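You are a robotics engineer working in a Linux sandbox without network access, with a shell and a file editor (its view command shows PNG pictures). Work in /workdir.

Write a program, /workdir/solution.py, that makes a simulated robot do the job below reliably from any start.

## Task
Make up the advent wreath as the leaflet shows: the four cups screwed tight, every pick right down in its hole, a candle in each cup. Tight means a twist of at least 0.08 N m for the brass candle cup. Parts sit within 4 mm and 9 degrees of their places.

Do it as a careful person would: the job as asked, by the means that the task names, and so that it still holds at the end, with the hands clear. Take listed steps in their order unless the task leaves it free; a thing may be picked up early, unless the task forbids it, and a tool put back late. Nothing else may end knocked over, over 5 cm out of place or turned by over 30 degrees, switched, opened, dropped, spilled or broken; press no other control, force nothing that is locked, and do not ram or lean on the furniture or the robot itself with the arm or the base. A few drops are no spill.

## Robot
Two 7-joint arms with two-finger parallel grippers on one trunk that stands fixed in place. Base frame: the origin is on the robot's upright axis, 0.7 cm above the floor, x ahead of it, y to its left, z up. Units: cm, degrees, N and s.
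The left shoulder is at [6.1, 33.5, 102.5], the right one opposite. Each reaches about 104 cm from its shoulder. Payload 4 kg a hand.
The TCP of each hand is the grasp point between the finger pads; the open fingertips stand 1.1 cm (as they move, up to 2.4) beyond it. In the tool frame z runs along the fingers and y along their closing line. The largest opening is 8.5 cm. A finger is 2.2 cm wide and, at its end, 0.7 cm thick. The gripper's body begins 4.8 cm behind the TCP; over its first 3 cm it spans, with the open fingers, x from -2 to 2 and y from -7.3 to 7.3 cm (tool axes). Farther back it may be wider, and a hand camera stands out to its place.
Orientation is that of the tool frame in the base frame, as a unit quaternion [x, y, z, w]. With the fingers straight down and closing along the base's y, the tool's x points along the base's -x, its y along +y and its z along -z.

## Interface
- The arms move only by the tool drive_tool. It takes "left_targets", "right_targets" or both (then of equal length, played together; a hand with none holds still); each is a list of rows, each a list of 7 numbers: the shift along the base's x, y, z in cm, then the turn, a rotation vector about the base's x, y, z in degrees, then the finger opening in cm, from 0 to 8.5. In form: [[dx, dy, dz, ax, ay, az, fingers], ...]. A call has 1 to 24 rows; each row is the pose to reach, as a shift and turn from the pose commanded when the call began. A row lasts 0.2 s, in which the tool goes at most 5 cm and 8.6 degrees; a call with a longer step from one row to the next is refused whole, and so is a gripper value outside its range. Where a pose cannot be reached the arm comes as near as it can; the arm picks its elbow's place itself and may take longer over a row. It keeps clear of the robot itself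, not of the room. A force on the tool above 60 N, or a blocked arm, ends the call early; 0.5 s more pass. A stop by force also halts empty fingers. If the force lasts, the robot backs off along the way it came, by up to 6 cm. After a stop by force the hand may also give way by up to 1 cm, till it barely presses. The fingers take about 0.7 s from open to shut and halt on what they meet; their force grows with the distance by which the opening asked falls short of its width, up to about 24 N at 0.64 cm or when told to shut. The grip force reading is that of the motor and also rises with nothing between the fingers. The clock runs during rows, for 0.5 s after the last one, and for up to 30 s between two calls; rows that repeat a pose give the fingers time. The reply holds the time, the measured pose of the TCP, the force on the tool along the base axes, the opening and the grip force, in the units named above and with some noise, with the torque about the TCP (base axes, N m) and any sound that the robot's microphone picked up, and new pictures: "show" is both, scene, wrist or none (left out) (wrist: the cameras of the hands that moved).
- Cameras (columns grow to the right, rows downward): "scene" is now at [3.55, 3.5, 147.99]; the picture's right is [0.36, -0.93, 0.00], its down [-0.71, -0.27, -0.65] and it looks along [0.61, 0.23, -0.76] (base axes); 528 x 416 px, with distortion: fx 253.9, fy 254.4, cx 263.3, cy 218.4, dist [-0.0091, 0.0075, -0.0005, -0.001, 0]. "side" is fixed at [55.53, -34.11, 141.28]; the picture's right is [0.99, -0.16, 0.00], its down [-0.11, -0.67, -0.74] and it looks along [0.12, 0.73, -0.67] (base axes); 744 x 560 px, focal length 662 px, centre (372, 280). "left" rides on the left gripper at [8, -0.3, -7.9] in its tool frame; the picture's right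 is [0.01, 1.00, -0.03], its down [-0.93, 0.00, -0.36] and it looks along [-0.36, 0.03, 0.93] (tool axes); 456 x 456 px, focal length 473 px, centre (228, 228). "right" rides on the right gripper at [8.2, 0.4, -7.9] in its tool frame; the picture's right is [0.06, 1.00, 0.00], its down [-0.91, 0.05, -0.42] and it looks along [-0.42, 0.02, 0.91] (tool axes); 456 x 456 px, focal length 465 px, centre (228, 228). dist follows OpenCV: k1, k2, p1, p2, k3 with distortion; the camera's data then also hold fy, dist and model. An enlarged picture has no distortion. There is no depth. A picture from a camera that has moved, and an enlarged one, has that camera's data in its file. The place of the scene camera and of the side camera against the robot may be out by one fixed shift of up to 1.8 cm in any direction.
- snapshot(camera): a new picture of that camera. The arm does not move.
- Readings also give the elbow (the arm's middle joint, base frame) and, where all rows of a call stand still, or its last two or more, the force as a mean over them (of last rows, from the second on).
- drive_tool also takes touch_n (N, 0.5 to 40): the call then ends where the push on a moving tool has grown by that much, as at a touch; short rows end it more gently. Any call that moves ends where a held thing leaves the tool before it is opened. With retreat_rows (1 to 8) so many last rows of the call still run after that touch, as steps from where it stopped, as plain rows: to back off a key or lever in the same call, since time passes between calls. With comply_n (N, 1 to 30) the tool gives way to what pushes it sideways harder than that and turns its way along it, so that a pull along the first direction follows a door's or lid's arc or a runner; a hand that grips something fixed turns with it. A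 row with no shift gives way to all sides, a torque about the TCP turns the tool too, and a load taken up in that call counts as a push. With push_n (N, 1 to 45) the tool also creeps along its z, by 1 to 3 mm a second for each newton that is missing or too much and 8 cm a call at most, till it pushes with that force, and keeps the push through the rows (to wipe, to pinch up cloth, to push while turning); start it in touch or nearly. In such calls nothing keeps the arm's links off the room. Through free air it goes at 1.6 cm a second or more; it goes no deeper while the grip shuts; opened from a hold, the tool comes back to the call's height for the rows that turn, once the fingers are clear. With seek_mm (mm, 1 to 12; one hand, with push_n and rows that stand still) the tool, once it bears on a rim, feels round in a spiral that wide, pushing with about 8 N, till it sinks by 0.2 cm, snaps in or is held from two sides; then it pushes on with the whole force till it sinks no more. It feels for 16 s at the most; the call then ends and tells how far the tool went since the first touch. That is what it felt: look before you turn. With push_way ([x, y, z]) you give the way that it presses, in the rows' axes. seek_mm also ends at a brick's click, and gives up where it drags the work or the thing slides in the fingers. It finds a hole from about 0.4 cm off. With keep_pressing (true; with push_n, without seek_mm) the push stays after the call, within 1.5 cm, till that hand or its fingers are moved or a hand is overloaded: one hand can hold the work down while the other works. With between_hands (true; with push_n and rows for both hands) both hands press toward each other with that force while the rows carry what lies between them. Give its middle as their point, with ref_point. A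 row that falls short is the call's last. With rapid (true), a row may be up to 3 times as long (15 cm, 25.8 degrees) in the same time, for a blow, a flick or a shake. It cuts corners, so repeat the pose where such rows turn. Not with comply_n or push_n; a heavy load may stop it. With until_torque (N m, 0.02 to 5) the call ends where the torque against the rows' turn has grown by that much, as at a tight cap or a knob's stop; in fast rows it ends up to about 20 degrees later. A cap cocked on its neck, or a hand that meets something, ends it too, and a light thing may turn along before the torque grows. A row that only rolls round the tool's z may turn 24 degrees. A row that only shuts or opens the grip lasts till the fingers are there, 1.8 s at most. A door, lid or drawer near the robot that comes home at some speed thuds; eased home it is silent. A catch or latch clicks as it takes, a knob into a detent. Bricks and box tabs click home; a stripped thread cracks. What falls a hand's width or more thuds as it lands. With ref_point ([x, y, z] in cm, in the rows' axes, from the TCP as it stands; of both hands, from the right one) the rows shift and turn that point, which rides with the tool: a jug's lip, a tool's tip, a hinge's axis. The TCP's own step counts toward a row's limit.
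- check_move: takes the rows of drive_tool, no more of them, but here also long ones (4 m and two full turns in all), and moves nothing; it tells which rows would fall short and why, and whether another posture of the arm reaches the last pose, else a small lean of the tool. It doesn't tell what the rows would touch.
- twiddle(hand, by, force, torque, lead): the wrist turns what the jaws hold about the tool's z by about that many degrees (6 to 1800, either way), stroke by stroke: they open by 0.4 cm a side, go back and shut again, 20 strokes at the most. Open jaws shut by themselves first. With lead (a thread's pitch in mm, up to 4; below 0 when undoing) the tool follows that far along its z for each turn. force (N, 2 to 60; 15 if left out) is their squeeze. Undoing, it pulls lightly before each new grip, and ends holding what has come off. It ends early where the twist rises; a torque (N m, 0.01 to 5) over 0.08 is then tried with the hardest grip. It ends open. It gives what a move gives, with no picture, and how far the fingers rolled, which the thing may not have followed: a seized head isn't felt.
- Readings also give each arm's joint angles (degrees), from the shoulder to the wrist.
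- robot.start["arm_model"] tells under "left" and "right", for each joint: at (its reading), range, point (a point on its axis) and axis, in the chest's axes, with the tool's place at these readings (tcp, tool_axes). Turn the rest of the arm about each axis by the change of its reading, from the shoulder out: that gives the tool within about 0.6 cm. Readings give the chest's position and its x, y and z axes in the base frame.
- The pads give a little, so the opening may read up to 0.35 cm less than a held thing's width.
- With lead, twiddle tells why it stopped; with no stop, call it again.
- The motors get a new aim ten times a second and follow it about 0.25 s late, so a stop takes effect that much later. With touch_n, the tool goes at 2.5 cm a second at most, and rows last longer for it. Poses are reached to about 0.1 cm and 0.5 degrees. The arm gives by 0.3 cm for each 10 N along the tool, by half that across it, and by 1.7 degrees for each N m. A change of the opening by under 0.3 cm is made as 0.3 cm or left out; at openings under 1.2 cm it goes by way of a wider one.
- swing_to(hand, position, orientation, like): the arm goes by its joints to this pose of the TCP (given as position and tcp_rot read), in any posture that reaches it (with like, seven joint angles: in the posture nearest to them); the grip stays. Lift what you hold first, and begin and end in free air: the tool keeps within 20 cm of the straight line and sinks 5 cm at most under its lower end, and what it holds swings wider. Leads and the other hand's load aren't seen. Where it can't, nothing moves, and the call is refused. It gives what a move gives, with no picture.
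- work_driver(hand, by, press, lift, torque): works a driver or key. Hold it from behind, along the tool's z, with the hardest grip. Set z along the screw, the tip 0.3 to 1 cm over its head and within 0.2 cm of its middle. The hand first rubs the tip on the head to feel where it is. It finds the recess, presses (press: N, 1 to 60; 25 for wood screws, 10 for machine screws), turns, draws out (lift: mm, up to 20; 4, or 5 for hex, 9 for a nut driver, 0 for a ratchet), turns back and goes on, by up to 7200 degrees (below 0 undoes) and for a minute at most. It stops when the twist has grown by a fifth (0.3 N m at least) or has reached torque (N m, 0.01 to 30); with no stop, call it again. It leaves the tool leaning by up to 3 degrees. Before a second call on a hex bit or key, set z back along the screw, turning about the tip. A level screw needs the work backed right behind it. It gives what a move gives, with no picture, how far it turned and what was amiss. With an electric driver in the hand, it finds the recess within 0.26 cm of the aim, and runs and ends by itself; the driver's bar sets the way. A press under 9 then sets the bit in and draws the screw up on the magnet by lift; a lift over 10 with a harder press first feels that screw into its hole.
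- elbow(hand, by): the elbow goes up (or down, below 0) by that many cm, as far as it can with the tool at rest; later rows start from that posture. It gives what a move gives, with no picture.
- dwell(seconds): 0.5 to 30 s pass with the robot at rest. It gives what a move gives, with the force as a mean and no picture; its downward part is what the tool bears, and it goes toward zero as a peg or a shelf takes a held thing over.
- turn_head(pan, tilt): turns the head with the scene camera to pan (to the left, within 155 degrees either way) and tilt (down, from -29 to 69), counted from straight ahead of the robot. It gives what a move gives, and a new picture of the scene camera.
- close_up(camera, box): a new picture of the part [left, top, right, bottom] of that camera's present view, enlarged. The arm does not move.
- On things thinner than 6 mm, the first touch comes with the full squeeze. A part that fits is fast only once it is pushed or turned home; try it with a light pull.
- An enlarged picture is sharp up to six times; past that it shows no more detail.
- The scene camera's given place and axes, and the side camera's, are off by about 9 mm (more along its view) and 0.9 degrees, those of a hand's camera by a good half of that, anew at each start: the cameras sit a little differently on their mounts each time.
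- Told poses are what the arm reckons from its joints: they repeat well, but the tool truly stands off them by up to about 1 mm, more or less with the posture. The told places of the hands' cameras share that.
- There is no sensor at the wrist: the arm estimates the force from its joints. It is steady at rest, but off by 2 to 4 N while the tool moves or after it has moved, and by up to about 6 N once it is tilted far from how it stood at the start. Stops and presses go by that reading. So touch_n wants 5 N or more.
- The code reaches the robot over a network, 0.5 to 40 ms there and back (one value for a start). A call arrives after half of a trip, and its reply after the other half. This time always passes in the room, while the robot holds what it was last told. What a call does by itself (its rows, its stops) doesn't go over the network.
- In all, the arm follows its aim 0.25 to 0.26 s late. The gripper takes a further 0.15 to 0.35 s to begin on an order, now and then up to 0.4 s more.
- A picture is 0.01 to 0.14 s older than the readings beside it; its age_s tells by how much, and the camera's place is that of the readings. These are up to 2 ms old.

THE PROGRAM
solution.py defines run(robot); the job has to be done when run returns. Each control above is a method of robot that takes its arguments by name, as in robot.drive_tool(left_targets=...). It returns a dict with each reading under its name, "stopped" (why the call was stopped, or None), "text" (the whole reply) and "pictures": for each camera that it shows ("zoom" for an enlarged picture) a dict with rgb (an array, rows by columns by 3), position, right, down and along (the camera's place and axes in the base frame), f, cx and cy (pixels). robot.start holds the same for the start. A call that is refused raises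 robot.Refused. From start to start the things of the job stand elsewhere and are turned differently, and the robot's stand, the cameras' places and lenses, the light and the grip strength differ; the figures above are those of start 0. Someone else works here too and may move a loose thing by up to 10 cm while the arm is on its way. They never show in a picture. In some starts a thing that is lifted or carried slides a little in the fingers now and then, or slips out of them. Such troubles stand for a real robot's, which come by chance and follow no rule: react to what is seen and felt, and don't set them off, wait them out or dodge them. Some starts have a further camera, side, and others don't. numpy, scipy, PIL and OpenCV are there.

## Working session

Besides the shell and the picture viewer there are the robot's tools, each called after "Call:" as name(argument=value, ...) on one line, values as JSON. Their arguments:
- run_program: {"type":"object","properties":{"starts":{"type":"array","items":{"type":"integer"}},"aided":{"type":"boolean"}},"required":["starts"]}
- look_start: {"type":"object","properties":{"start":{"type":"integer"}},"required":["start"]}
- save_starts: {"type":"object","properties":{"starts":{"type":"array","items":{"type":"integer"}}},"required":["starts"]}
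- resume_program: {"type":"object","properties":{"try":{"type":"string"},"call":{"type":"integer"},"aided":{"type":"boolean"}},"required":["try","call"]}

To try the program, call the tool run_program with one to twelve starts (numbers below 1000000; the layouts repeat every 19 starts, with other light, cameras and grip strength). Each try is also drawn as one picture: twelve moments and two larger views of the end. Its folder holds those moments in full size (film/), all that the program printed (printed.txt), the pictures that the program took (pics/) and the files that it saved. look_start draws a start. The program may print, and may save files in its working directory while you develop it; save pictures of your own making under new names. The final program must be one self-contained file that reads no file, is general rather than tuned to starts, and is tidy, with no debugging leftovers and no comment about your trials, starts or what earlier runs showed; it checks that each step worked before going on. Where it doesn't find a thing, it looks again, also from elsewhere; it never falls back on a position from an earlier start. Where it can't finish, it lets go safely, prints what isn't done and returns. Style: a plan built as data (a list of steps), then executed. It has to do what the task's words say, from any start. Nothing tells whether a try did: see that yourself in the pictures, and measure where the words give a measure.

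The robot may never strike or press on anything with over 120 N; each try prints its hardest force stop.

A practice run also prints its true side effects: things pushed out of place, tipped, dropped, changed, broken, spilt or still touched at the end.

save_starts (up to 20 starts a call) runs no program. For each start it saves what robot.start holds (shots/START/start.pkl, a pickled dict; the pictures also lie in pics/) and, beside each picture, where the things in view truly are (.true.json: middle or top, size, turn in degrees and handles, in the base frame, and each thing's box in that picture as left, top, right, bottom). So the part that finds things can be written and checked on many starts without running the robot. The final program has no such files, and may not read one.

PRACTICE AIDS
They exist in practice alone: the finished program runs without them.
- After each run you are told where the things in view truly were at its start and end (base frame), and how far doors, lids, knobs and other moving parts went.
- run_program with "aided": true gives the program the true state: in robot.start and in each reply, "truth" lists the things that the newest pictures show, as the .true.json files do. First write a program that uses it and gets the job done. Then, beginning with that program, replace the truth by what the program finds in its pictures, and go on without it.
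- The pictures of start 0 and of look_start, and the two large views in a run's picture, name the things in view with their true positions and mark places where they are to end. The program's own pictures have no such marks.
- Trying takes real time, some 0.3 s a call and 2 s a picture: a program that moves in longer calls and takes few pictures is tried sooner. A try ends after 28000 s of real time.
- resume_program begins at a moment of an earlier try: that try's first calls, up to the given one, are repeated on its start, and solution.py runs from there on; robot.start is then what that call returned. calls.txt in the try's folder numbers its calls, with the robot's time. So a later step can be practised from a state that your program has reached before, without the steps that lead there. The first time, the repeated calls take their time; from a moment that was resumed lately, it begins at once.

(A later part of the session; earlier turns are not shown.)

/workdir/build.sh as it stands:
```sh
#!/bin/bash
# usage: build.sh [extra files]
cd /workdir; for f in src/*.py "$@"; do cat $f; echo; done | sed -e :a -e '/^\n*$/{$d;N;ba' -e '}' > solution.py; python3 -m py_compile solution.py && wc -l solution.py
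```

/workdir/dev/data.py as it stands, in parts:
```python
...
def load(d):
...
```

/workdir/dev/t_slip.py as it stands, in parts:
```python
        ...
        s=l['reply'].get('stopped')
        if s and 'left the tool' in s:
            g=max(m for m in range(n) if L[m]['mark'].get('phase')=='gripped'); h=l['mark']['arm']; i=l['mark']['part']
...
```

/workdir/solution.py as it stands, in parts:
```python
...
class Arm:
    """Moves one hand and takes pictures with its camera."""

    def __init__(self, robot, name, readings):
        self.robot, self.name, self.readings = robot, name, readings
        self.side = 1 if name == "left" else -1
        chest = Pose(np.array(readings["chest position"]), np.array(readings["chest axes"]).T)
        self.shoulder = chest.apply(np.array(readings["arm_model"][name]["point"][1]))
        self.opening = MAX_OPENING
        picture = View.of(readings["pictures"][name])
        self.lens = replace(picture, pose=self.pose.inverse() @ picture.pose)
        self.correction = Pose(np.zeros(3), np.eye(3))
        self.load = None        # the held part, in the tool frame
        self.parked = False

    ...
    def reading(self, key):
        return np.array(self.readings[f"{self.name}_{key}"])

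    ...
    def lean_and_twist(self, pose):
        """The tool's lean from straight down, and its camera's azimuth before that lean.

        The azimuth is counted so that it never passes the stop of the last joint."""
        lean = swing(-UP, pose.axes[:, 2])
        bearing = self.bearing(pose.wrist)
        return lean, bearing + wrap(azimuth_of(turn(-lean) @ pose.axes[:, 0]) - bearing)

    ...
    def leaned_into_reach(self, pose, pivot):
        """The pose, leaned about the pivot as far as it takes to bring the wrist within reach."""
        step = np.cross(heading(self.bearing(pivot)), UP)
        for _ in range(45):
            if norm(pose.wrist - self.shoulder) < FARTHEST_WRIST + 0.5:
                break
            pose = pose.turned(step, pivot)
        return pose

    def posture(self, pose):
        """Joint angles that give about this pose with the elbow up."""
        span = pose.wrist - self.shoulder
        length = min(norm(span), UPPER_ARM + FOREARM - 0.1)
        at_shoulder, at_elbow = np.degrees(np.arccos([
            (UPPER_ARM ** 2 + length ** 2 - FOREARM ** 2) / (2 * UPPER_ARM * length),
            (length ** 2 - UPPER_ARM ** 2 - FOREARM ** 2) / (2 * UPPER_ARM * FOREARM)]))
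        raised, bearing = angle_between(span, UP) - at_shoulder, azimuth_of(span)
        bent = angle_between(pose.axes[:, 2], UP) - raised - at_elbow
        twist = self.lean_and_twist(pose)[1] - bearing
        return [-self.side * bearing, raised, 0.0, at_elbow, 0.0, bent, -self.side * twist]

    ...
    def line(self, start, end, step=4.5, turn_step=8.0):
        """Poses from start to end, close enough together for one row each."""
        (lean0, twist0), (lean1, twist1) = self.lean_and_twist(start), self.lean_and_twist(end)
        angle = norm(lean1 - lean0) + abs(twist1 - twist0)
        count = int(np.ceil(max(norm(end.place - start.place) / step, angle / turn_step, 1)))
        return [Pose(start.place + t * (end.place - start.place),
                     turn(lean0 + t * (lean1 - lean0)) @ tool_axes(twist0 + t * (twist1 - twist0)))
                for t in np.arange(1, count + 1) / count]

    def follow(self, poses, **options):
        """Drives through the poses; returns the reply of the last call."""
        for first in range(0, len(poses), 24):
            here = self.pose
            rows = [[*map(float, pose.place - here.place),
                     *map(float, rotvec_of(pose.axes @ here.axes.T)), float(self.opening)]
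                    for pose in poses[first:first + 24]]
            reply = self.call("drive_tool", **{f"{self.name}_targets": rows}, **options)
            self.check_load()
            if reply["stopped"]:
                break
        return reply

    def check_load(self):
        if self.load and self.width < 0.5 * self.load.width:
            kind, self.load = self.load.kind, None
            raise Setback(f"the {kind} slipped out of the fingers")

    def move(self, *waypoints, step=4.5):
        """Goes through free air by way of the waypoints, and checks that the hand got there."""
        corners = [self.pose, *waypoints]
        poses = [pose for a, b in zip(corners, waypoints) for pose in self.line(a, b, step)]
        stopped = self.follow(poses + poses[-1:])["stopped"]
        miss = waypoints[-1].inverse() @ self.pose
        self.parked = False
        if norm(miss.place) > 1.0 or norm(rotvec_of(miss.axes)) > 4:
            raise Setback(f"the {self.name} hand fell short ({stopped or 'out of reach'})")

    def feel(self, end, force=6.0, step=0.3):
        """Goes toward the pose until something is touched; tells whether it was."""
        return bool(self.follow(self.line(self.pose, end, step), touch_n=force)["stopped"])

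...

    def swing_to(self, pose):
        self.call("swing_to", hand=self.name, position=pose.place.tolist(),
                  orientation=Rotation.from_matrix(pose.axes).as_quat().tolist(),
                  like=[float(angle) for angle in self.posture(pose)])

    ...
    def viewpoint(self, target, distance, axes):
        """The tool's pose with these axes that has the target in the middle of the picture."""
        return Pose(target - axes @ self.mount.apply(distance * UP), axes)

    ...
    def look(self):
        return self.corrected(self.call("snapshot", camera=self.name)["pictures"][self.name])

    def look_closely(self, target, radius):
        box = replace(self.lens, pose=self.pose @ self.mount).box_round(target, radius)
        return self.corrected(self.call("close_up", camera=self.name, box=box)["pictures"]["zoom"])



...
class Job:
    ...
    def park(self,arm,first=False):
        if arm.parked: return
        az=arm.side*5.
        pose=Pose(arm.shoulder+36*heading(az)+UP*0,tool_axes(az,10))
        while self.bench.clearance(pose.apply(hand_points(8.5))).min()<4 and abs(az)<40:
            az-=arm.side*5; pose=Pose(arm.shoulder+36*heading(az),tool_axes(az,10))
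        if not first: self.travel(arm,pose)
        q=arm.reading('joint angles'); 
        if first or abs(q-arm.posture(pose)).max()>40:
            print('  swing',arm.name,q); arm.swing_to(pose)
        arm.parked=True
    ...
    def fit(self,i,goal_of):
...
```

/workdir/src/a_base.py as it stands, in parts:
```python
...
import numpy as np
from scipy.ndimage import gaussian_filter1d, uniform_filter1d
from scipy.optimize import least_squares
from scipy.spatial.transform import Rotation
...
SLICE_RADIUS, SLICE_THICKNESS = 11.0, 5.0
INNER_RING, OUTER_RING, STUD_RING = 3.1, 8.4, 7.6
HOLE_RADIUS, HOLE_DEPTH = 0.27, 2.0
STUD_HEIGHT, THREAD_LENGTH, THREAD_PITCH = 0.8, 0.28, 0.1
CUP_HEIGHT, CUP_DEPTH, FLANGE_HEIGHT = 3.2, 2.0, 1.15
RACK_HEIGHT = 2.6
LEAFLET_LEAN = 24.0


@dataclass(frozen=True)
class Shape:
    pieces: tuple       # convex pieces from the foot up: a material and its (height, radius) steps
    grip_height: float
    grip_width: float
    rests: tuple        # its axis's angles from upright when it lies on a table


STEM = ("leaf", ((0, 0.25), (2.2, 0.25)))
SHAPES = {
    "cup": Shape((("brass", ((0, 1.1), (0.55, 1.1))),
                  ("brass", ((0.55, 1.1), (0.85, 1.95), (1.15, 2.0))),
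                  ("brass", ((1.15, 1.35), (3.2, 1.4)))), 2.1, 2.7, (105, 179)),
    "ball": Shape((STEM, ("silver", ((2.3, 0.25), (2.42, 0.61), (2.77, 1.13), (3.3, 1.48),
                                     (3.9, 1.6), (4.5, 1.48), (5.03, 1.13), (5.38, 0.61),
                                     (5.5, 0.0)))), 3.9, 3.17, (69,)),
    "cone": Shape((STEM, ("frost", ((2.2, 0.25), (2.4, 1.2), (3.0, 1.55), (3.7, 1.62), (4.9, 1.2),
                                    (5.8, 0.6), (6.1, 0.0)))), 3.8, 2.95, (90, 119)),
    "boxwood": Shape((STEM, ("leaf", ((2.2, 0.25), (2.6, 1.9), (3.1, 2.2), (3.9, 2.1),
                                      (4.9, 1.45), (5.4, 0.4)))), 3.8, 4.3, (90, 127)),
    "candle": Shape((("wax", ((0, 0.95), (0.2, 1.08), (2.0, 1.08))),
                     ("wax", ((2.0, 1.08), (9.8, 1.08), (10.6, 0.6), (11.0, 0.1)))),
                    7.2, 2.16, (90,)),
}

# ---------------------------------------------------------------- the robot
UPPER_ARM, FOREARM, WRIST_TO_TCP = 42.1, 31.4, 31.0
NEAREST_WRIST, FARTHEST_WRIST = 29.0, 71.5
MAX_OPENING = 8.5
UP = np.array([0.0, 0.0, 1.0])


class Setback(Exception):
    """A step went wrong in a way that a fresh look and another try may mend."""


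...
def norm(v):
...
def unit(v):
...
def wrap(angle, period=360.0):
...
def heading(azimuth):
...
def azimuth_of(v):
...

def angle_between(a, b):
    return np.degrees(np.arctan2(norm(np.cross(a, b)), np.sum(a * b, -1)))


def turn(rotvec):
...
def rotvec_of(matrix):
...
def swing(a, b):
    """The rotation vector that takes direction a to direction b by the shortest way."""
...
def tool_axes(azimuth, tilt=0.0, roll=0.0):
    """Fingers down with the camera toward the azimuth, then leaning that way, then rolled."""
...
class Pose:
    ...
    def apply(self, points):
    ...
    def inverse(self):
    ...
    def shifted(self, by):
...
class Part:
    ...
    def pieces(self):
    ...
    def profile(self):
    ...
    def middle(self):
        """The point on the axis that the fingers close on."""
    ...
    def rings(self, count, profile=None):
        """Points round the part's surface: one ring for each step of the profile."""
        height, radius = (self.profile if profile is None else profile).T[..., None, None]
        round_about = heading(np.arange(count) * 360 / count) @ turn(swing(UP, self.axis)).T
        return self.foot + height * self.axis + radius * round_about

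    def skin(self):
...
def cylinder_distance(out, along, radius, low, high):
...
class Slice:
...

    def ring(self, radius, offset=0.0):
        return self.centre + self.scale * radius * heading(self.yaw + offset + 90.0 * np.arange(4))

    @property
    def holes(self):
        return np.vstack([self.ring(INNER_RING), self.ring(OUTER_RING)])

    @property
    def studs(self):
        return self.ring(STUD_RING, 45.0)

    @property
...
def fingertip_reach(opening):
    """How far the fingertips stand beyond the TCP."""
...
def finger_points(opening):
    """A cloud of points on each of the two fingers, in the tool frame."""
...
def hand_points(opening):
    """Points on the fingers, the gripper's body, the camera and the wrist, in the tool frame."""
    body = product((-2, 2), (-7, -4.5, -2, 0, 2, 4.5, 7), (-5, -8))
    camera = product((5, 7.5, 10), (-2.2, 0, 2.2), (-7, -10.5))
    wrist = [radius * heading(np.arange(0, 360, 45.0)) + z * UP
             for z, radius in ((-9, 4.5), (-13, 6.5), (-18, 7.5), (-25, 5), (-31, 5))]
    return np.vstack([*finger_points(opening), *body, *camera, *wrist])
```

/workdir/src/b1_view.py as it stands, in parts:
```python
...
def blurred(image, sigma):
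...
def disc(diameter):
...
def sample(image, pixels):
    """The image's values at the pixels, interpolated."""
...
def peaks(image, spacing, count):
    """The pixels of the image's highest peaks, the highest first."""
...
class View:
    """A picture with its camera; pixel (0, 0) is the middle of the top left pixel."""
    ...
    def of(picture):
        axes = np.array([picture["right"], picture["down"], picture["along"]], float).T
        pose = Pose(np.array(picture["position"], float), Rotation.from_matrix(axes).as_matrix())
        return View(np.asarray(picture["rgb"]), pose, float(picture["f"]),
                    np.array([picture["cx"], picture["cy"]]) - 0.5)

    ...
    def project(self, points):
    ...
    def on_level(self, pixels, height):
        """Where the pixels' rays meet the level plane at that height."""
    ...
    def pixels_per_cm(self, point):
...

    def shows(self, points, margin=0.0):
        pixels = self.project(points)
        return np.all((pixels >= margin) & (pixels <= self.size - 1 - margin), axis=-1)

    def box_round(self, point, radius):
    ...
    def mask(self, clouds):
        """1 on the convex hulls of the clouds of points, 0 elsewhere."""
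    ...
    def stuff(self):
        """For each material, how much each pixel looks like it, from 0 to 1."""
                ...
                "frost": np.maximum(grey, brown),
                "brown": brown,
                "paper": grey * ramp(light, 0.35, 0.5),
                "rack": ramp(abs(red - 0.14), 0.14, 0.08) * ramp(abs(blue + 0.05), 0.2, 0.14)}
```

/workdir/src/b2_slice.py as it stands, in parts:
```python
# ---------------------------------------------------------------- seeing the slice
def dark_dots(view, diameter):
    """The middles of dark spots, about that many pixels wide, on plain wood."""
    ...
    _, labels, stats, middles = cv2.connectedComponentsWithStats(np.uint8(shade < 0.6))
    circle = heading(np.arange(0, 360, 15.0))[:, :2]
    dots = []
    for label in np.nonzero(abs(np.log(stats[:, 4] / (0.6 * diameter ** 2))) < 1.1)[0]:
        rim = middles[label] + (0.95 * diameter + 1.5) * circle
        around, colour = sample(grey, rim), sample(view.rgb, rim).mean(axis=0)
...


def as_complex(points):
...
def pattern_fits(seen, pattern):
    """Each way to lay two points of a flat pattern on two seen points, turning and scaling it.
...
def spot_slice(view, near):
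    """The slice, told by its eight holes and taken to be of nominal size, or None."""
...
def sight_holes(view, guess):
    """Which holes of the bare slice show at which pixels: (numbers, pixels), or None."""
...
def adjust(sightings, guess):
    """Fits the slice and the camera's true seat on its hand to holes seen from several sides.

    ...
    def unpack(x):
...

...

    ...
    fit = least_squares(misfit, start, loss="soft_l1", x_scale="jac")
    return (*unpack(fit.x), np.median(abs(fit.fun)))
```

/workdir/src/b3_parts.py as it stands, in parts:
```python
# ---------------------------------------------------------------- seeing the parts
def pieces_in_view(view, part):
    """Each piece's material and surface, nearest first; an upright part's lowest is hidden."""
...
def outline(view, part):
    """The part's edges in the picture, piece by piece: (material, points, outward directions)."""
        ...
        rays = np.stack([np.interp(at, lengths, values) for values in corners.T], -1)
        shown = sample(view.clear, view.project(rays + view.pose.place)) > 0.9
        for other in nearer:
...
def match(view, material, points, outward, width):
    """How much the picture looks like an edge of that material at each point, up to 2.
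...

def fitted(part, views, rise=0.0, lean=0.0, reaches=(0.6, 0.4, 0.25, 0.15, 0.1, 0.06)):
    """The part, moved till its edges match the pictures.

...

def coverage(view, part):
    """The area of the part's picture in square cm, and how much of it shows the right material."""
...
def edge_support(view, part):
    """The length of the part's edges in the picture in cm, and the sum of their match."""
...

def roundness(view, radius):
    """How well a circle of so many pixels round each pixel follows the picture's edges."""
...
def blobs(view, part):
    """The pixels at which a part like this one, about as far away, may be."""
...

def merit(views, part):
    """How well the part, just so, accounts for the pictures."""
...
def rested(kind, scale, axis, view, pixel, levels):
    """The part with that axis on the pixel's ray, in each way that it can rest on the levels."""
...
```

```bash
cd /workdir && python3 - <<'E'
s=open('src/a_base.py').read()
s=s.replace("from scipy.ndimage import gaussian_filter1d, uniform_filter1d\n","")
s=s.replace("STUD_HEIGHT, THREAD_LENGTH, THREAD_PITCH = 0.8, 0.28, 0.1","STUD_HEIGHT, THREAD_LENGTH, THREAD_PITCH = 0.8, 0.35, 0.1")
s=s.replace("LEAFLET_LEAN = 24.0","LEAFLET_WIDTH, LEAFLET_HEIGHT, LEAFLET_LEAN = 42.0, 28.0, 24.0")
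s=s.replace("2.1, 2.7, (105, 179))","2.1, 2.7, (105,))").replace("3.8, 4.3, (90, 127))","3.8, 4.3, (90, 127, 170))")
s=s.replace('''# ---------------------------------------------------------------- the robot
''','''

@dataclass(frozen=True)
class Seat:
    """The place of one part on the slice."""
    kind: str
    radius: float
    angle: float        # from the side that faces the leaflet, toward the left
    height: float       # of the part's foot over the slice's top
    depth: float        # how far the part goes into or onto its seat

    def __str__(self):
        return f"the {self.kind} at {self.angle} degrees"


# ---------------------------------------------------------------- the plan
CUPS = [Seat("cup", STUD_RING, angle, 0.0, STUD_HEIGHT) for angle in (-45, 45, -135, 135)]
PICKS = [Seat(kind, ring, angle, -HOLE_DEPTH, HOLE_DEPTH)
         for kind, ring, angles in (("cone", INNER_RING, (0, 180)),
                                    ("ball", INNER_RING, (-90, 90)),
                                    ("boxwood", OUTER_RING, (0, 90, -90, 180)))
         for angle in angles]
CANDLES = [Seat("candle", STUD_RING, cup.angle, CUP_HEIGHT - CUP_DEPTH, CUP_DEPTH) for cup in CUPS]

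# Each step names a method of Job and its arguments.
PLAN = [("find_slice",),
        ("gauge_slice", "left"),
        ("gauge_slice", "right"),
        ("survey",),
        *[(action, seat) for seat in CUPS for action in ("place", "tighten")],
        *[("place", seat) for seat in PICKS + CANDLES],
        ("check_wreath",)]

# ---------------------------------------------------------------- the robot
''').replace("}\n\n\n\n@dataclass","}\n\n\n@dataclass")
s=s.replace('''    def ring(self, radius, offset=0.0):
        return self.centre + self.scale * radius * heading(self.yaw + offset + 90.0 * np.arange(4))

    @property
    def holes(self):
        return np.vstack([self.ring(INNER_RING), self.ring(OUTER_RING)])

    @property
    def studs(self):
        return self.ring(STUD_RING, 45.0)
''','''    def at(self, radius, angle):
        return self.centre + self.scale * radius * heading(self.yaw + angle)

    def seated(self, seat):
        """The part as it is to stand in that seat."""
        foot = self.at(seat.radius, seat.angle) + self.scale * seat.height * UP
        return Part(seat.kind, self.scale, foot)

    def is_under(self, point):
        return norm((point - self.centre)[:2]) < self.radius

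    @property
    def holes(self):
        return np.vstack([self.at(ring, 90.0 * np.arange(4)) for ring in (INNER_RING, OUTER_RING)])
''')
s=s.replace('''def angle_between(a, b):''','''def circle(radius, count):
    return radius * heading(np.arange(count) * 360 / count)


def angle_between(a, b):''')
s=s.replace("round_about = heading(np.arange(count) * 360 / count) @","round_about = circle(1.0, count) @")
s=s.replace('''[radius * heading(np.arange(0, 360, 45.0)) + z * UP
''','''[circle(radius, 8) + z * UP
''')
open('src/a_base.py','w').write(s)

s=open('src/b1_view.py').read()
s=s.replace('''                "brown": brown,\n''','')
s=s.replace('''    def shows(self, points, margin=0.0):
        pixels = self.project(points)
        return np.all((pixels >= margin) & (pixels <= self.size - 1 - margin), axis=-1)
''','''    def shows(self, points):
        return sample(self.clear, self.project(points)) > 0.9

    def amount(self, material, points):
        return sample(self.stuff[material], self.project(points))
''')
open('src/b1_view.py','w').write(s)

s=open('src/b2_slice.py').read()
s=s.replace('''    circle = heading(np.arange(0, 360, 15.0))[:, :2]\n''','').replace("(0.95 * diameter + 1.5) * circle","circle(0.95 * diameter + 1.5, 24)[:, :2]")
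s=s.replace('''def dark_dots(''','''def warm_patches(view):
    """The pixels of the largest wood-coloured patches."""
    warmth = np.float32(view.rgb[..., 0]) - view.rgb[..., 2]
    small = cv2.resize(warmth, None, fx=0.25, fy=0.25, interpolation=cv2.INTER_AREA)
    patches = blurred(small, 0.01 * view.focal) - blurred(small, 0.05 * view.focal)
    return 4 * peaks(patches, 0.025 * view.focal, 3) + 1.5


def dark_dots(''',1)
s=s.replace("np.median(abs(fit.fun))","np.percentile(abs(fit.fun), 90)")
s=s.rstrip()+'''


def wood_colour(views, wood):
    points = np.vstack([wood.centre + circle(wood.scale * r, 120) for r in (4, 5, 6, 9.7)])
    return np.median(np.vstack([sample(view.rgb, view.project(points))[view.shows(points)]
                                for view in views]), axis=0)


def realigned(wood, marks, seen, focus):
    """The slice, moved so that its marks lie on seen points, and how many of them then do.

    The marks near the focus count most."""
    marks, seen, focus = (as_complex(points - wood.centre) for points in (marks, seen, focus))
    origin, factor, hits = pattern_fits(seen, marks)
    hits[(abs(abs(factor) - 1) > 0.05) | (abs(np.angle(factor)) > np.pi / 4) | (hits < 2.7)] = 0
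    unmoved = np.sum(abs(marks[:, None] - seen).min(axis=1, initial=np.inf) < 0.8)
    if hits.max(initial=0) > unmoved:
        gaps = abs((origin[hits.argmax()] + factor[hits.argmax()] * marks)[:, None] - seen)
    elif unmoved:
        gaps = abs(marks[:, None] - seen)
    else:
        return wood, 0
    paired = gaps.min(axis=1) < 0.8
    marks, seen = marks[paired], seen[gaps.argmin(axis=1)[paired]]
    angle = np.angle(1 + np.vdot(marks - marks.mean(), seen - seen.mean()))
    shift = np.average(seen - np.exp(1j * angle) * marks, weights=1 / (4 + abs(marks - focus) ** 2))
    centre = wood.centre + [shift.real, shift.imag, 0]
    return Slice(centre, wood.yaw + np.degrees(angle), wood.scale), len(marks)


def find_leaflet(views, wood):
    """The middle of the leaflet's lower edge, with the x axis pointing away from the slice."""
    azimuths = azimuth_of(wood.centre) + np.arange(-90, 90, 2.0)
    back = heading(azimuths)[:, None, None]
    points = (np.r_[wood.centre[:2], wood.table_height]
              + np.arange(wood.radius + 1, 30, 0.5)[:, None, None] * back
              + np.arange(-34, 35, 2.0)[:, None] * np.cross(UP, back))
    edge = sum(view.shows(points) * (view.amount("paper", points + 0.7 * back) - 0.2
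                                     - view.amount("paper", points - 0.7 * back)) for view in views)
    count = int(LEAFLET_WIDTH / 2)
    totals = np.lib.stride_tricks.sliding_window_view(edge, count, axis=-1).sum(axis=-1)
    totals -= 0.5 * abs(np.linspace(-1, 1, totals.shape[-1]))
    i, j, k = np.unravel_index(totals.argmax(), totals.shape)
    if totals.max() < 4:
        return None
    return Pose(points[i, j, k + count // 2], turn(azimuths[i] * UP))

'''
open('src/b2_slice.py','w').write(s)

s=open('src/b3_parts.py').read()
s=s.replace("shown = sample(view.clear, view.project(rays + view.pose.place)) > 0.9","shown = view.shows(rays + view.pose.place)")
s=s.replace('''def pieces_in_view(''','''# The ways in which a fit may move a part: each is a shift and a turn.
SLIDE = [(1, 0, 0, 0, 0, 0), (0, 1, 0, 0, 0, 0)]
RISE = [(0, 0, 0.7, 0, 0, 0)]
LEAN = [(0, 0, 0, 25, 0, 0), (0, 0, 0, 0, 25, 0), (0, 0, 0, 0, 0, 25)]


def pieces_in_view(''',1)
a=s.index('def fitted('); b=s.index('def coverage(')
s=s[:a]+'''def fitted(part, views, ways, reaches=(0.6, 0.4, 0.25, 0.15, 0.1, 0.06)):
    """The part, moved in those ways till its edges match the pictures."""
    scatter = np.random.default_rng(0).normal(size=(100, len(ways)))
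    scatter = np.vstack([scatter, -scatter])
    for reach in reaches:
        shifts, leans = np.hsplit(reach * scatter @ ways, 2)
        leans = leans - np.outer(leans @ part.axis, part.axis)
        scores = -1e-3 * norm(scatter)
        for view in views:
            for material, points, outward in outline(view, part):
                moved = (points - part.middle) @ turn(-leans) + part.middle + shifts[:, None]
                scores += match(view, material, moved, outward, 0.1 + 0.7 * reach).sum(axis=1)
        best = np.argsort(-scores)[:4]
        shift, lean = shifts[best].mean(axis=0), leans[best].mean(axis=0)
        part = part.moved(Pose(shift, np.eye(3)).turned(lean, part.middle + shift))
    return part


'''+s[b:]
a=s.index('def roundness('); b=s.index('def merit(')
mid=s[a:b].rstrip()+'\n\n\n'
s=s[:a]+'''def sharpness(views, part):
    """The mean match of the part's edges."""
    length, matched = np.sum([edge_support(view, part) for view in views], axis=0)
    return matched / length


def merit(views, part):
    """How well the part, just so, accounts for the pictures."""
    total = 0.0
    for view in views:
        total += coverage(view, part) @ [-1, 2] + edge_support(view, part) @ [-0.5, 1]
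        if part.kind == "boxwood":
            berries = np.vdot(view.mask([part.skin()]), view.stuff["wax"])
            facing = unit(view.pose.place - part.middle) @ part.axis
            total += 3 * facing * (min(berries / view.pixels_per_cm(part.middle) ** 2, 1.5) - 0.7)
    return total / len(views)


def glitter(view, point):
    """How much fine bright detail there is round the point, and how bright its brightest is."""
    size = view.pixels_per_cm(point)
    blue = cv2.getRectSubPix(view.tones, (int(2 * size),) * 2, tuple(view.project(point)))[..., 2]
    detail = cv2.morphologyEx(blue, cv2.MORPH_TOPHAT, disc(size))
    return np.percentile(detail, 97), np.percentile(blue, 98)


def glitters_like(kind, views, point):
    """Balls and cones are both grey: a ball has a glint, a cone has many pale tips."""
    if kind not in ("ball", "cone"):
        return True
    detail, glint = np.mean([glitter(view, point) for view in views], axis=0)
    return detail > 0.35 and (glint > 0.4 * detail - 0.14) == (kind == "ball")


def in_sight(view, part):
    return view.shows(part.rings(8, part.pieces[-1][1])).mean() > 0.8


def is_there(views, part):
    area, right = np.sum([coverage(view, part) for view in views], axis=0)
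    return right > 0.4 * area and sharpness(views, part) > (0.35 if part.kind == "ball" else 0.6)


'''+mid+'''def rested(part, view, pixel, levels):
    """The part on the pixel's ray, in each way that it can rest on one of the levels."""
    lowest = part.skin()[:, 2].min()
    anchors = [part.at(h) for h in (2.0, 4.5, 7.0, 9.5)] if part.kind == "candle" else [part.middle]
    return [replace(part, foot=part.foot - anchor + view.on_level(pixel, level + anchor[2] - lowest))
            for level, anchor in product(levels, anchors)]


def recognise(views, like, pixel, levels):
    """The part of that kind at this pixel of the first view, or None.

    It is taken to stand upright unless another posture fits clearly better."""
    def placed(axis):
        return max(rested(replace(like, axis=axis), views[0], pixel, levels),
                   key=lambda part: sum(coverage(view, part) @ [-0.4, 1] for view in views))

    ways, worth = SLIDE + RISE * (len(views) > 1), partial(merit, views)
    best = fitted(placed(UP), views, ways)
    if len(views) > 1 or sharpness(views, best) < 1.15:
        axes = [turn(circle(tilt, 12)) @ UP for tilt in SHAPES[like.kind].rests]
        rough = sorted((fitted(placed(axis), views, ways + LEAN, (0.5, 0.3))
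                        for axis in np.vstack(axes)), key=worth)
        other = max((fitted(part, views, ways + LEAN) for part in rough[-3:] + [best]), key=worth)
        if worth(other) > worth(best) + 2.5:
            best = other
    if is_there(views, best) and glitters_like(best.kind, views, best.middle):
        return best
    return None

'''
open('src/b3_parts.py','w').write(s)
E
cat > src/b4_bench.py <<'E'
# ---------------------------------------------------------------- the things on the table
class Bench:
    """What is known of the slice, the parts, their racks and the leaflet."""

    def __init__(self, wood):
        self.slice = wood
        self.leaflet = None
        self.loose = []         # the parts that are in no seat
        self.filled = []        # the seats that hold their part
        self.spare_spots = []   # places on the table that a part can be put down on
        cells = np.mgrid[-50:50:0.5, -50:50:0.5].T
        self.map_points = wood.centre[:2] + cells
        self.rack_map = np.zeros(cells.shape[:2], np.float32)
        self.rack_distance = self.rack_map + 50

    @property
    def seated(self):
        return [self.slice.seated(seat) for seat in self.filled]

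    def lacks(self, kind):
        """Whether fewer parts of that kind are known than the wreath takes."""
        known = [part.kind for part in self.loose + self.filled]
        return known.count(kind) < [seat.kind for seat in CUPS + PICKS + CANDLES].count(kind)

    def forget(self, part):
        """Drops the loose parts that are where this one is."""
        self.loose = [other for other in self.loose if part.distance(other.middle) > 0.5]

    def add(self, part):
        self.forget(part)
        self.loose.append(part)

    # ---- room
    def leaflet_distance(self, points):
        """How far the points are from the leaflet and from the wall behind it."""
        if self.leaflet is None:
            return np.full(points.shape[:-1], np.inf)
        back, side, up = np.moveaxis(self.leaflet.inverse().apply(points), -1, 0)
        lean = np.radians(LEAFLET_LEAN)
        sheet = np.maximum(up * np.sin(lean) - back * np.cos(lean), abs(side) - LEAFLET_WIDTH / 2)
        return np.minimum(sheet, LEAFLET_HEIGHT * np.tan(lean) + 3 - back)

    def clearance(self, points, ignore=None):
        """The least room round each cloud of points."""
        wood, height = self.slice, points[..., 2]
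        from_racks = sample(self.rack_distance, 2 * (points[..., :2] - self.map_points[0, 0]))
        room = np.min([
            self.leaflet_distance(points) - 0.7,
            height - wood.table_height + 0.5,
            cylinder_distance(norm((points - wood.centre)[..., :2]), height, wood.radius,
                              0, wood.centre[2] - 0.5),
            cylinder_distance(from_racks, height, 0.3, 0, wood.table_height + RACK_HEIGHT - 0.5),
        ], axis=0)
        for part in self.loose + self.seated:
            near = norm(points - part.middle) < 12
            if near.any() and not (ignore and norm(part.middle - ignore.middle) < 1.5):
                room[near] = np.minimum(room[near], part.distance(points[near]))
        return room.min(axis=-1)

    # ---- learning from pictures
    def note(self, view):
        """Takes in the loose parts and the racks that the picture shows."""
        wood = self.slice
        self.loose = [part for part in self.loose
                      if not in_sight(view, part) or coverage(view, part) @ [-0.25, 1] > 0]
        taken = view.mask(part.skin() for part in self.seated)
        for kind in SHAPES:
            like = Part(kind, wood.scale, view.on_level(view.centre, wood.table_height))
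            for pixel in blobs(view, like):
                spot = view.on_level(pixel, wood.centre[2])
                if taken[int(pixel[1]), int(pixel[0])] or not glitters_like(kind, [view], spot):
                    continue
                level = wood.centre[2] if wood.is_under(spot) else wood.table_height + 0.3
                part = recognise([view], like, pixel, [level])
                if part and in_sight(view, part) and self.leaflet_distance(part.middle) > 0:
                    taken |= view.mask([part.skin()])
                    self.add(part)
        self.note_racks(view, view.clear * (1 - taken))

    def note_racks(self, view, bare):
        top = np.full(self.rack_map.shape, self.slice.table_height + RACK_HEIGHT)
        pixels = view.project(np.dstack([self.map_points, top]))
        news = sample(view.stuff["rack"], pixels) - 0.5 - self.rack_map
        self.rack_map += 0.5 * sample(bare, pixels) * news
        racks = cv2.morphologyEx(np.uint8(self.rack_map > 0), cv2.MORPH_OPEN, disc(3))
        self.rack_distance = np.minimum(cv2.distanceTransform(1 - racks, cv2.DIST_L2, 5), 100) / 2

    def marks(self):
        """The points that tell how the slice lies: its empty holes, its cups and its boxwood."""
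        seats = [seat for seat in PICKS if seat not in self.filled or seat.kind == "boxwood"]
        seats += [seat for seat in CUPS if seat in self.filled]
        return np.array([self.slice.at(seat.radius, seat.angle) for seat in seats])

    def marks_seen(self, view, near):
        dots = dark_dots(view, 2 * HOLE_RADIUS * view.pixels_per_cm(near))[:30]
        seen = list(view.on_level(dots, self.slice.centre[2]))
        for kind in ("cup", "boxwood"):
            guesses = [part for part in self.seated if part.kind == kind]
            for like in guesses[:1]:
                guesses += [rested(like, view, pixel, [like.foot[2]])[0]
                            for pixel in blobs(view, like)]
            for part in (fitted(guess, [view], SLIDE) for guess in guesses):
                new = all(norm((part.foot - other)[:2]) > 1.5 for other in seen)
                if new and in_sight(view, part) and sharpness([view], part) > 0.6:
                    seen.append(part.foot)
        return np.reshape(seen, (-1, 3))

    def relocate(self, view, focus):
        """Brings the slice's place up to date; tells whether the picture showed enough of it."""
        marks = self.marks()
        wood, count = realigned(self.slice, marks, self.marks_seen(view, focus), focus)
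        enough = count >= max(1, 0.4 * view.shows(marks).sum())
        if enough:
            self.slice = wood
        return enough

    def holds(self, seat, part):
        """Whether the part stands right in that seat."""
        miss = part.middle - self.slice.seated(seat).middle
        return angle_between(part.axis, UP) < 9 and norm(miss[:2]) < 0.45 and abs(miss[2]) < 0.6

    def shows_filled(self, view, seat):
        part = fitted(self.slice.seated(seat), [view], SLIDE)
        return is_there([view], part) and self.holds(seat, part)

E
cat > src/c_arm.py <<'E'
# ---------------------------------------------------------------- one arm
class Arm:
    """Moves one hand and takes pictures with its camera."""

    def __init__(self, robot, name, readings):
        self.robot, self.name, self.readings = robot, name, readings
        self.side = 1 if name == "left" else -1
        chest = Pose(np.array(readings["chest position"]), np.array(readings["chest axes"]).T)
        self.shoulder = chest.apply(np.array(readings["arm_model"][name]["point"][1]))
        self.home = Pose(self.shoulder + [30, 0, 3], tool_axes(0, 5))
        self.aim = self.pose    # the pose that was last commanded
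        self.opening = MAX_OPENING
        self.load = None        # the held part, in the tool frame
        picture = View.of(readings["pictures"][name])
        self.lens = replace(picture, pose=self.pose.inverse() @ picture.pose)
        self.correction = Pose(np.zeros(3), np.eye(3))
        self.wood_colour = None

    # ---- readings
    def reading(self, key):
        return np.array(self.readings[f"{self.name}_{key}"])

    @property
    def pose(self):
        axes = Rotation.from_quat(self.reading("tcp_rot")).as_matrix()
        return Pose(self.reading("position"), axes)

    @property
    def width(self):
        return float(self.reading("width"))

    @property
    def held(self):
        return self.load.moved(self.pose)

    def bulk(self):
        """Points on the hand and on what it holds, in the tool frame."""
        points = hand_points(max(self.opening, self.width))
        return np.vstack([points, self.load.skin()]) if self.load else points

    def call(self, control, **arguments):
        try:
            reply = getattr(self.robot, control)(**arguments)
        except self.robot.Refused as refusal:
            raise Setback(f"{control} was refused: {refusal}") from refusal
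        self.readings.update(reply)
        return reply

    # ---- reach
    def bearing(self, point):
        return azimuth_of(point - self.shoulder)

    def lean_and_twist(self, pose):
        """The tool's lean from straight down, and its camera's azimuth before that lean.

        The azimuth is counted so that it never passes the stop of the last joint."""
        lean = swing(-UP, pose.axes[:, 2])
        bearing = self.bearing(pose.wrist)
        return lean, bearing + wrap(azimuth_of(turn(-lean) @ pose.axes[:, 0]) - bearing)

    def posture(self, pose):
        """Joint angles that give about this pose with the elbow up."""
        span = pose.wrist - self.shoulder
        length = np.clip(norm(span), NEAREST_WRIST, UPPER_ARM + FOREARM - 0.1)
        at_shoulder, at_elbow = np.degrees(np.arccos([
            (UPPER_ARM ** 2 + length ** 2 - FOREARM ** 2) / (2 * UPPER_ARM * length),
            (length ** 2 - UPPER_ARM ** 2 - FOREARM ** 2) / (2 * UPPER_ARM * FOREARM)]))
        raised, bearing = angle_between(span, UP) - at_shoulder, azimuth_of(span)
        pitch = np.degrees(np.arctan2(pose.axes[:, 2] @ heading(bearing), pose.axes[2, 2])) % 360
        twist = self.lean_and_twist(pose)[1] - bearing
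        return np.array([-self.side * bearing, raised, 0.0, at_elbow, 0.0,
                         pitch - raised - at_elbow, -self.side * twist])

    def strain(self, pose):
        """How awkward the pose is for the arm; infinite if it is out of reach."""
        span = pose.wrist - self.shoulder
        lean = angle_between(pose.axes[:, 2], -UP)
        if not (NEAREST_WRIST < norm(span) < FARTHEST_WRIST and span[0] > 18 and lean < 62):
            return np.inf
        bend, twist = self.posture(pose)[5:]
        if abs(bend) > 108 or abs(twist) > 150:
            return np.inf
        stretch = max(norm(span) - FARTHEST_WRIST + 5, NEAREST_WRIST + 5 - norm(span), 0)
        return (twist / 60) ** 2 * (1 + lean / 15) + (lean / 28) ** 2 + (stretch / 4) ** 2

    def leaned_into_reach(self, pose, pivot):
        """The pose, leaned about the pivot as far as it takes to bring the wrist within reach."""
        step = np.cross(heading(self.bearing(pivot)), UP)
        for _ in range(45):
            if norm(pose.wrist - self.shoulder) < FARTHEST_WRIST + 0.5:
                break
            pose = pose.turned(step, pivot)
        return pose

    # ---- moves
    def line(self, start, end, step=4.5):
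        """Poses from start to end, close enough together for one row each."""
        (lean0, twist0), (lean1, twist1) = self.lean_and_twist(start), self.lean_and_twist(end)
        angle = norm(lean1 - lean0) + abs(twist1 - twist0)
        count = int(np.ceil(max(norm(end.place - start.place) / step, angle / 8, 1)))
        return [Pose(start.place + t * (end.place - start.place),
                     turn(lean0 + t * (lean1 - lean0)) @ tool_axes(twist0 + t * (twist1 - twist0)))
                for t in np.arange(1, count + 1) / count]

    def follow(self, poses, **options):
        """Drives through the poses; returns why it stopped early, or an empty text."""
        for first in range(0, len(poses), 24):
            batch = poses[first:first + 24]
            rows = [[*map(float, pose.place - self.aim.place),
                     *map(float, rotvec_of(pose.axes @ self.aim.axes.T)), float(self.opening)]
                    for pose in batch]
            reply = self.call("drive_tool", **{f"{self.name}_targets": rows}, **options)
            stopped = reply["stopped"] or ""
            self.aim = self.pose if stopped or "push_n" in options else batch[-1]
            if self.load and ("left the tool" in stopped or self.width < 0.5 * self.load.width):
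                kind, self.load = self.load.kind, None
                raise Setback(f"the {kind} slipped out of the fingers")
            if stopped:
                return stopped
        return ""

    def move(self, *waypoints, step=4.5):
        """Goes through free air by way of the waypoints, and checks that the hand got there."""
        corners = [self.aim, *waypoints]
        poses = [pose for a, b in zip(corners, waypoints) for pose in self.line(a, b, step)]
        stopped = self.follow(poses + poses[-1:])
        self.aim = self.pose
        miss = waypoints[-1].inverse() @ self.pose
        if stopped or norm(miss.place) > 1.0 or norm(rotvec_of(miss.axes)) > 4:
            raise Setback(f"the {self.name} hand fell short ({stopped or 'out of reach'})")

    def raised(self, pose, by):
        return self.leaned_into_reach(pose.shifted(by * UP), pose.place + by * UP)

    def feel(self, end, step):
        """Goes toward the pose until something is touched; tells whether it was."""
        return bool(self.follow(self.line(self.aim, end, step), touch_n=7))

    def press_down(self, force):
        self.follow([self.aim] * 8, push_n=force, push_way=[0, 0, -1])

    def fingers(self, opening):
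        self.opening = min(opening, MAX_OPENING)
        if self.follow([self.aim]) and self.follow([self.aim]):
            raise Setback(f"the {self.name} fingers were stopped")

    def let_go(self):
        """Opens the fingers a little and lifts them off."""
        self.load = None
        self.fingers(self.width + 1.0)
        self.move(self.raised(self.pose, 5.5), step=2)

    def swing_home(self):
        self.call("swing_to", hand=self.name, position=self.home.place.tolist(),
                  orientation=Rotation.from_matrix(self.home.axes).as_quat().tolist(),
                  like=self.posture(self.home).tolist())
        self.aim = self.pose

    # ---- pictures
    def camera(self, pose):
        return pose @ self.lens.pose @ self.correction

    def viewpoint(self, target, distance, axes):
        """The tool's pose with these axes that has the target in the middle of the picture."""
        return Pose(target - self.camera(Pose(np.zeros(3), axes)).apply(distance * UP), axes)

    def view_from(self, pose):
        """The camera as it is at that pose of the tool, with what hides part of its picture."""
        clouds = [*finger_points(self.width), *([self.load.skin()] if self.load else [])]
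        return replace(self.lens, pose=self.camera(pose), wood=self.wood_colour,
                       hand=tuple(pose.apply(cloud) for cloud in clouds))

    def picture(self):
        return View.of(self.call("snapshot", camera=self.name)["pictures"][self.name])

    def look(self):
        picture = self.picture()
        return replace(self.view_from(self.pose), rgb=picture.rgb,
                       pose=picture.pose @ self.correction)

E
cat > src/d_grips.py <<'E'
# ---------------------------------------------------------------- choosing grips and viewpoints
@dataclass(frozen=True)
class Transfer:
    """A way to take a part with one hand and to bring it to its goal."""
    cost: float
    arm: Arm
    take: Pose
    give: Pose
    goal: Part


def grip_pose(part, azimuth, tilt):
    """The tool holding the part, with its fingers leaning by the tilt from the part's axis."""
    axes = turn(swing(UP, part.axis)) @ tool_axes(azimuth, tilt)
    point, inset = part.middle, 1.3 if part.kind == "candle" else 1.0
    if part.kind == "cup":
        inset = 0.7
        over_flange = 0.2 + abs(part.axis @ axes) @ [1.1, 0, inset]
        point = part.at(FLANGE_HEIGHT) + over_flange * part.axis
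    fingertip = point[2] + inset * axes[2, 2] - 1.1 * abs(axes[2, 0])
    off_ground = 0 if part.upright else max(0, part.skin()[:, 2].min() + 0.35 - fingertip)
    return Pose(point + off_ground * UP - axes[:, 2] * (fingertip_reach(part.width) - inset), axes)


def room_for(bench, poses, part, opening):
    """The room round the hand as it comes down to each of the poses to grip the part."""
    points = np.array([pose.apply(hand_points(opening)) for pose in poses])
    return bench.clearance(np.hstack([points, points + 2 * UP]), part)


def best_grip(bench, arm, part, tilt, opening):
    """The cost and the pose of the handiest grip with that tilt."""
    step = 10.0 if abs(part.axis[2]) > 0.8 else 180.0
    poses = [grip_pose(part, azimuth_of(part.axis) + a, tilt) for a in np.arange(0, 360, step)]
    options = [(max(arm.strain(pose), arm.strain(pose.shifted(6 * UP))), pose) for pose in poses]
    best = (np.inf, None)
    for strain, pose in sorted(options, key=lambda option: option[0]):
        if strain >= best[0]:
            break
        room = room_for(bench, [pose], part, opening)[0]
        cost = strain + 60 * max(0, 0.8 - room) ** 2
        if room > 0.1 and cost < best[0]:
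            best = (cost, pose)
    return best


def plan_transfer(bench, arms, part, goal, tilts=range(-55, 56, 5)):
    """The handiest way to bring the part to its goal, or None."""
    best = None
    if bench.clearance(goal.skin() + 1.5 * UP * goal.upright, part) < -0.3 and goal.kind != "candle":
        return None
    for tilt, arm in product(sorted(tilts, key=abs), arms):
        base = (tilt / 28) ** 2 * (1 if tilt >= 0 else 2) * goal.upright
        if best and base > best.cost:
            continue
        taking, take = best_grip(bench, arm, part, tilt, part.width + 1.6)
        giving, give = best_grip(bench, arm, goal, tilt, part.width + 1.0) if take else (0, None)
        if give and not (best and best.cost < base + taking + giving):
            best = Transfer(base + taking + giving, arm, take, give, goal)
    return best


def plan_regrip(bench, arms, part, goal):
    """A way to put the part down so that it can then be brought to its goal, or None."""
    axes = [UP] if part.kind in ("cup", "candle") else []
    lying = turn(SHAPES[part.kind].rests[0] * np.cross(UP, circle(1.0, 12))) @ UP
    axes += sorted(lying, key=lambda axis: axis @ goal.foot)[:7]
    for axis, spot in product(axes, bench.spare_spots):
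        rest = replace(part, foot=spot - 0.6 * part.profile[-1, 0] * axis, axis=axis)
        rest.foot[2] += spot[2] - rest.rings(32)[..., 2].min()
        first = plan_transfer(bench, arms, part, rest, range(-170, 171, 10))
        if first and plan_transfer(bench, arms, rest, goal):
            return first
    return None


def plan_strokes(bench, arms, cup):
    """The arm, its grip, and the angle through which it can turn the cup in one stroke."""
    options = []
    for arm, tilt in product(arms, range(0, 46, 5)):
        widest = 130 if tilt <= 10 else 70
        angles = np.arange(-widest, widest + 1, 10.0)
        poses = [grip_pose(cup, arm.bearing(cup.foot) + angle, tilt) for angle in angles]
        free = room_for(bench, poses, cup, cup.width + 2.0) > 0.4
        free &= [np.isfinite(arm.strain(pose.shifted(2 * unit(pose.wrist - arm.shoulder))))
                 and np.isfinite(arm.strain(pose.shifted(5 * UP))) for pose in poses]
        start = angles[~free & (angles >= 0)].min(initial=widest + 10) - 10
        end = angles[~free & (angles <= 0)].max(initial=-widest - 10) + 10
        if start - end >= 40:
            cost = 600 / (start - end) + (tilt / 20) ** 2
            options.append((cost, arm, poses[list(angles).index(start)], start - end))
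    if not options:
        raise Setback("there is no room to turn the cup")
    return min(options, key=lambda option: option[0])[1:]


def first_clear(bench, arm, options, room):
    """The clear poses among the (cost, pose) options, the cheapest first."""
    for cost, pose in sorted(options, key=lambda option: option[0]):
        if np.isfinite(cost) and bench.clearance(pose.apply(arm.bulk())) > room:
            yield pose


def plan_view(bench, arm, target, distance, other=None):
    """A pose from which the hand looks down at the target; well apart from the other view."""
    options = []
    for aside, tilt, roll in product(range(-60, 61, 30), range(-16, 57, 8), range(-90, 91, 45)):
        pose = arm.viewpoint(target, distance, tool_axes(arm.bearing(target) + aside, tilt, roll))
        way = arm.camera(pose).axes[:, 2]
        cost = (angle_between(way, -UP) / (25 if other else 10)) ** 2 + 0.5 * arm.strain(pose)
        if other:
            cost += ((angle_between(way, other.pose.axes[:, 2]) - 32) / 7) ** 2
        options.append((cost, pose))
    return next(first_clear(bench, arm, options, 2.0), None)


def plan_sighting(bench, arm, pose, target):
    """A pose near this one from which the camera sees the target past the held part."""
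    options = []
    for offset in product(range(-3, 7, 3), range(-6, 7, 2), range(6, 23, 2)):
        there = Pose(target - pose.axes @ offset, pose.axes)
        way = there.place - pose.place
        options.append((way[2] + 0.3 * norm(way), arm.leaned_into_reach(there, target)))
    for there in first_clear(bench, arm, options, 1.2):
        in_view = arm.view_from(there).shows(target + np.vstack([circle(2.4, 8), circle(1, 4)]))
        if in_view.all() and np.isfinite(arm.strain(there)):
            return there
    raise Setback("the seat cannot be seen past the held part")


class Search:
    """Keeps the odds of where a seat truly is, as an offset from where it was seen."""

    def __init__(self, along, lever):
        """A part that swings in the fingers takes its foot along that way, by that lever."""
        cells = np.mgrid[-1.2:1.21:0.04, -1.2:1.21:0.04].T
        self.offsets = np.dstack([cells, np.zeros(cells.shape[:2])])
        local = self.offsets @ np.array([along, np.cross(UP, along)]).T
        self.odds = sum(share / np.prod(spread) * np.exp(-0.5 * norm(local / spread) ** 2)
                        for share, spread in ((0.7, (0.12, 0.1)), (0.15, (0.3, 0.3)),
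                                              (0.15, (0.15 + 0.06 * lever, 0.12))))

    def likeliest(self):
        catch = blurred(self.odds, 1.5)
        return self.offsets[np.unravel_index(catch.argmax(), catch.shape)]

    def missed(self, offset):
        self.odds *= 1 - 0.93 * np.exp(-(norm((self.offsets - offset)[..., :2]) / 0.12) ** 4)

E
cat > src/e_job.py <<'E'
# ---------------------------------------------------------------- the job
TRIES = 7               # for each step of the plan
MOST_TOUCHES = 50       # in feeling for a seat
MOST_TURNING = 1900     # degrees, after which a cup must be tight
# Where to look for parts: (distance from the slice's middle, angle from the leaflet's side).
LOOKOUTS = [(24, 70), (24, 122), (18, 180), (22, -125), (22, -70)]
FURTHER_LOOKOUTS = [(0, 0), (14, -45), (34, -90), (32, -140), (28, 180), (16, -155), (16, 150),
                    (36, 140), (38, 105), (38, 70), (16, 95), (14, 45)]


class Job:
    def __init__(self, robot):
        readings = dict(robot.start)
        self.arms = [Arm(robot, name, readings) for name in ("left", "right")]
        self.arm = self.arms[0]     # the one at work; the other waits at home
        self.has_side_camera = "side" in robot.start["pictures"]
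        self.bench = None
        self.source = None          # where the held part was taken

    def carry_out(self, action, *arguments):
        """Does one step of the plan, trying anew after a setback; tells whether it is done."""
        for attempt in range(TRIES):
            try:
                if attempt:
                    self.recover()
                getattr(self, action)(*arguments)
                return True
            except Setback as setback:
                print(f"{action}: {setback}")
        return False

    def recover(self):
        """Empties the hand, then looks anew at where it was and at the slice."""
        if self.bench:
            spot = np.r_[self.arm.pose.place[:2], self.bench.slice.centre[2]]
            self.empty_hand()
            self.go_home()
            if all(arm.wood_colour is not None for arm in self.arms):
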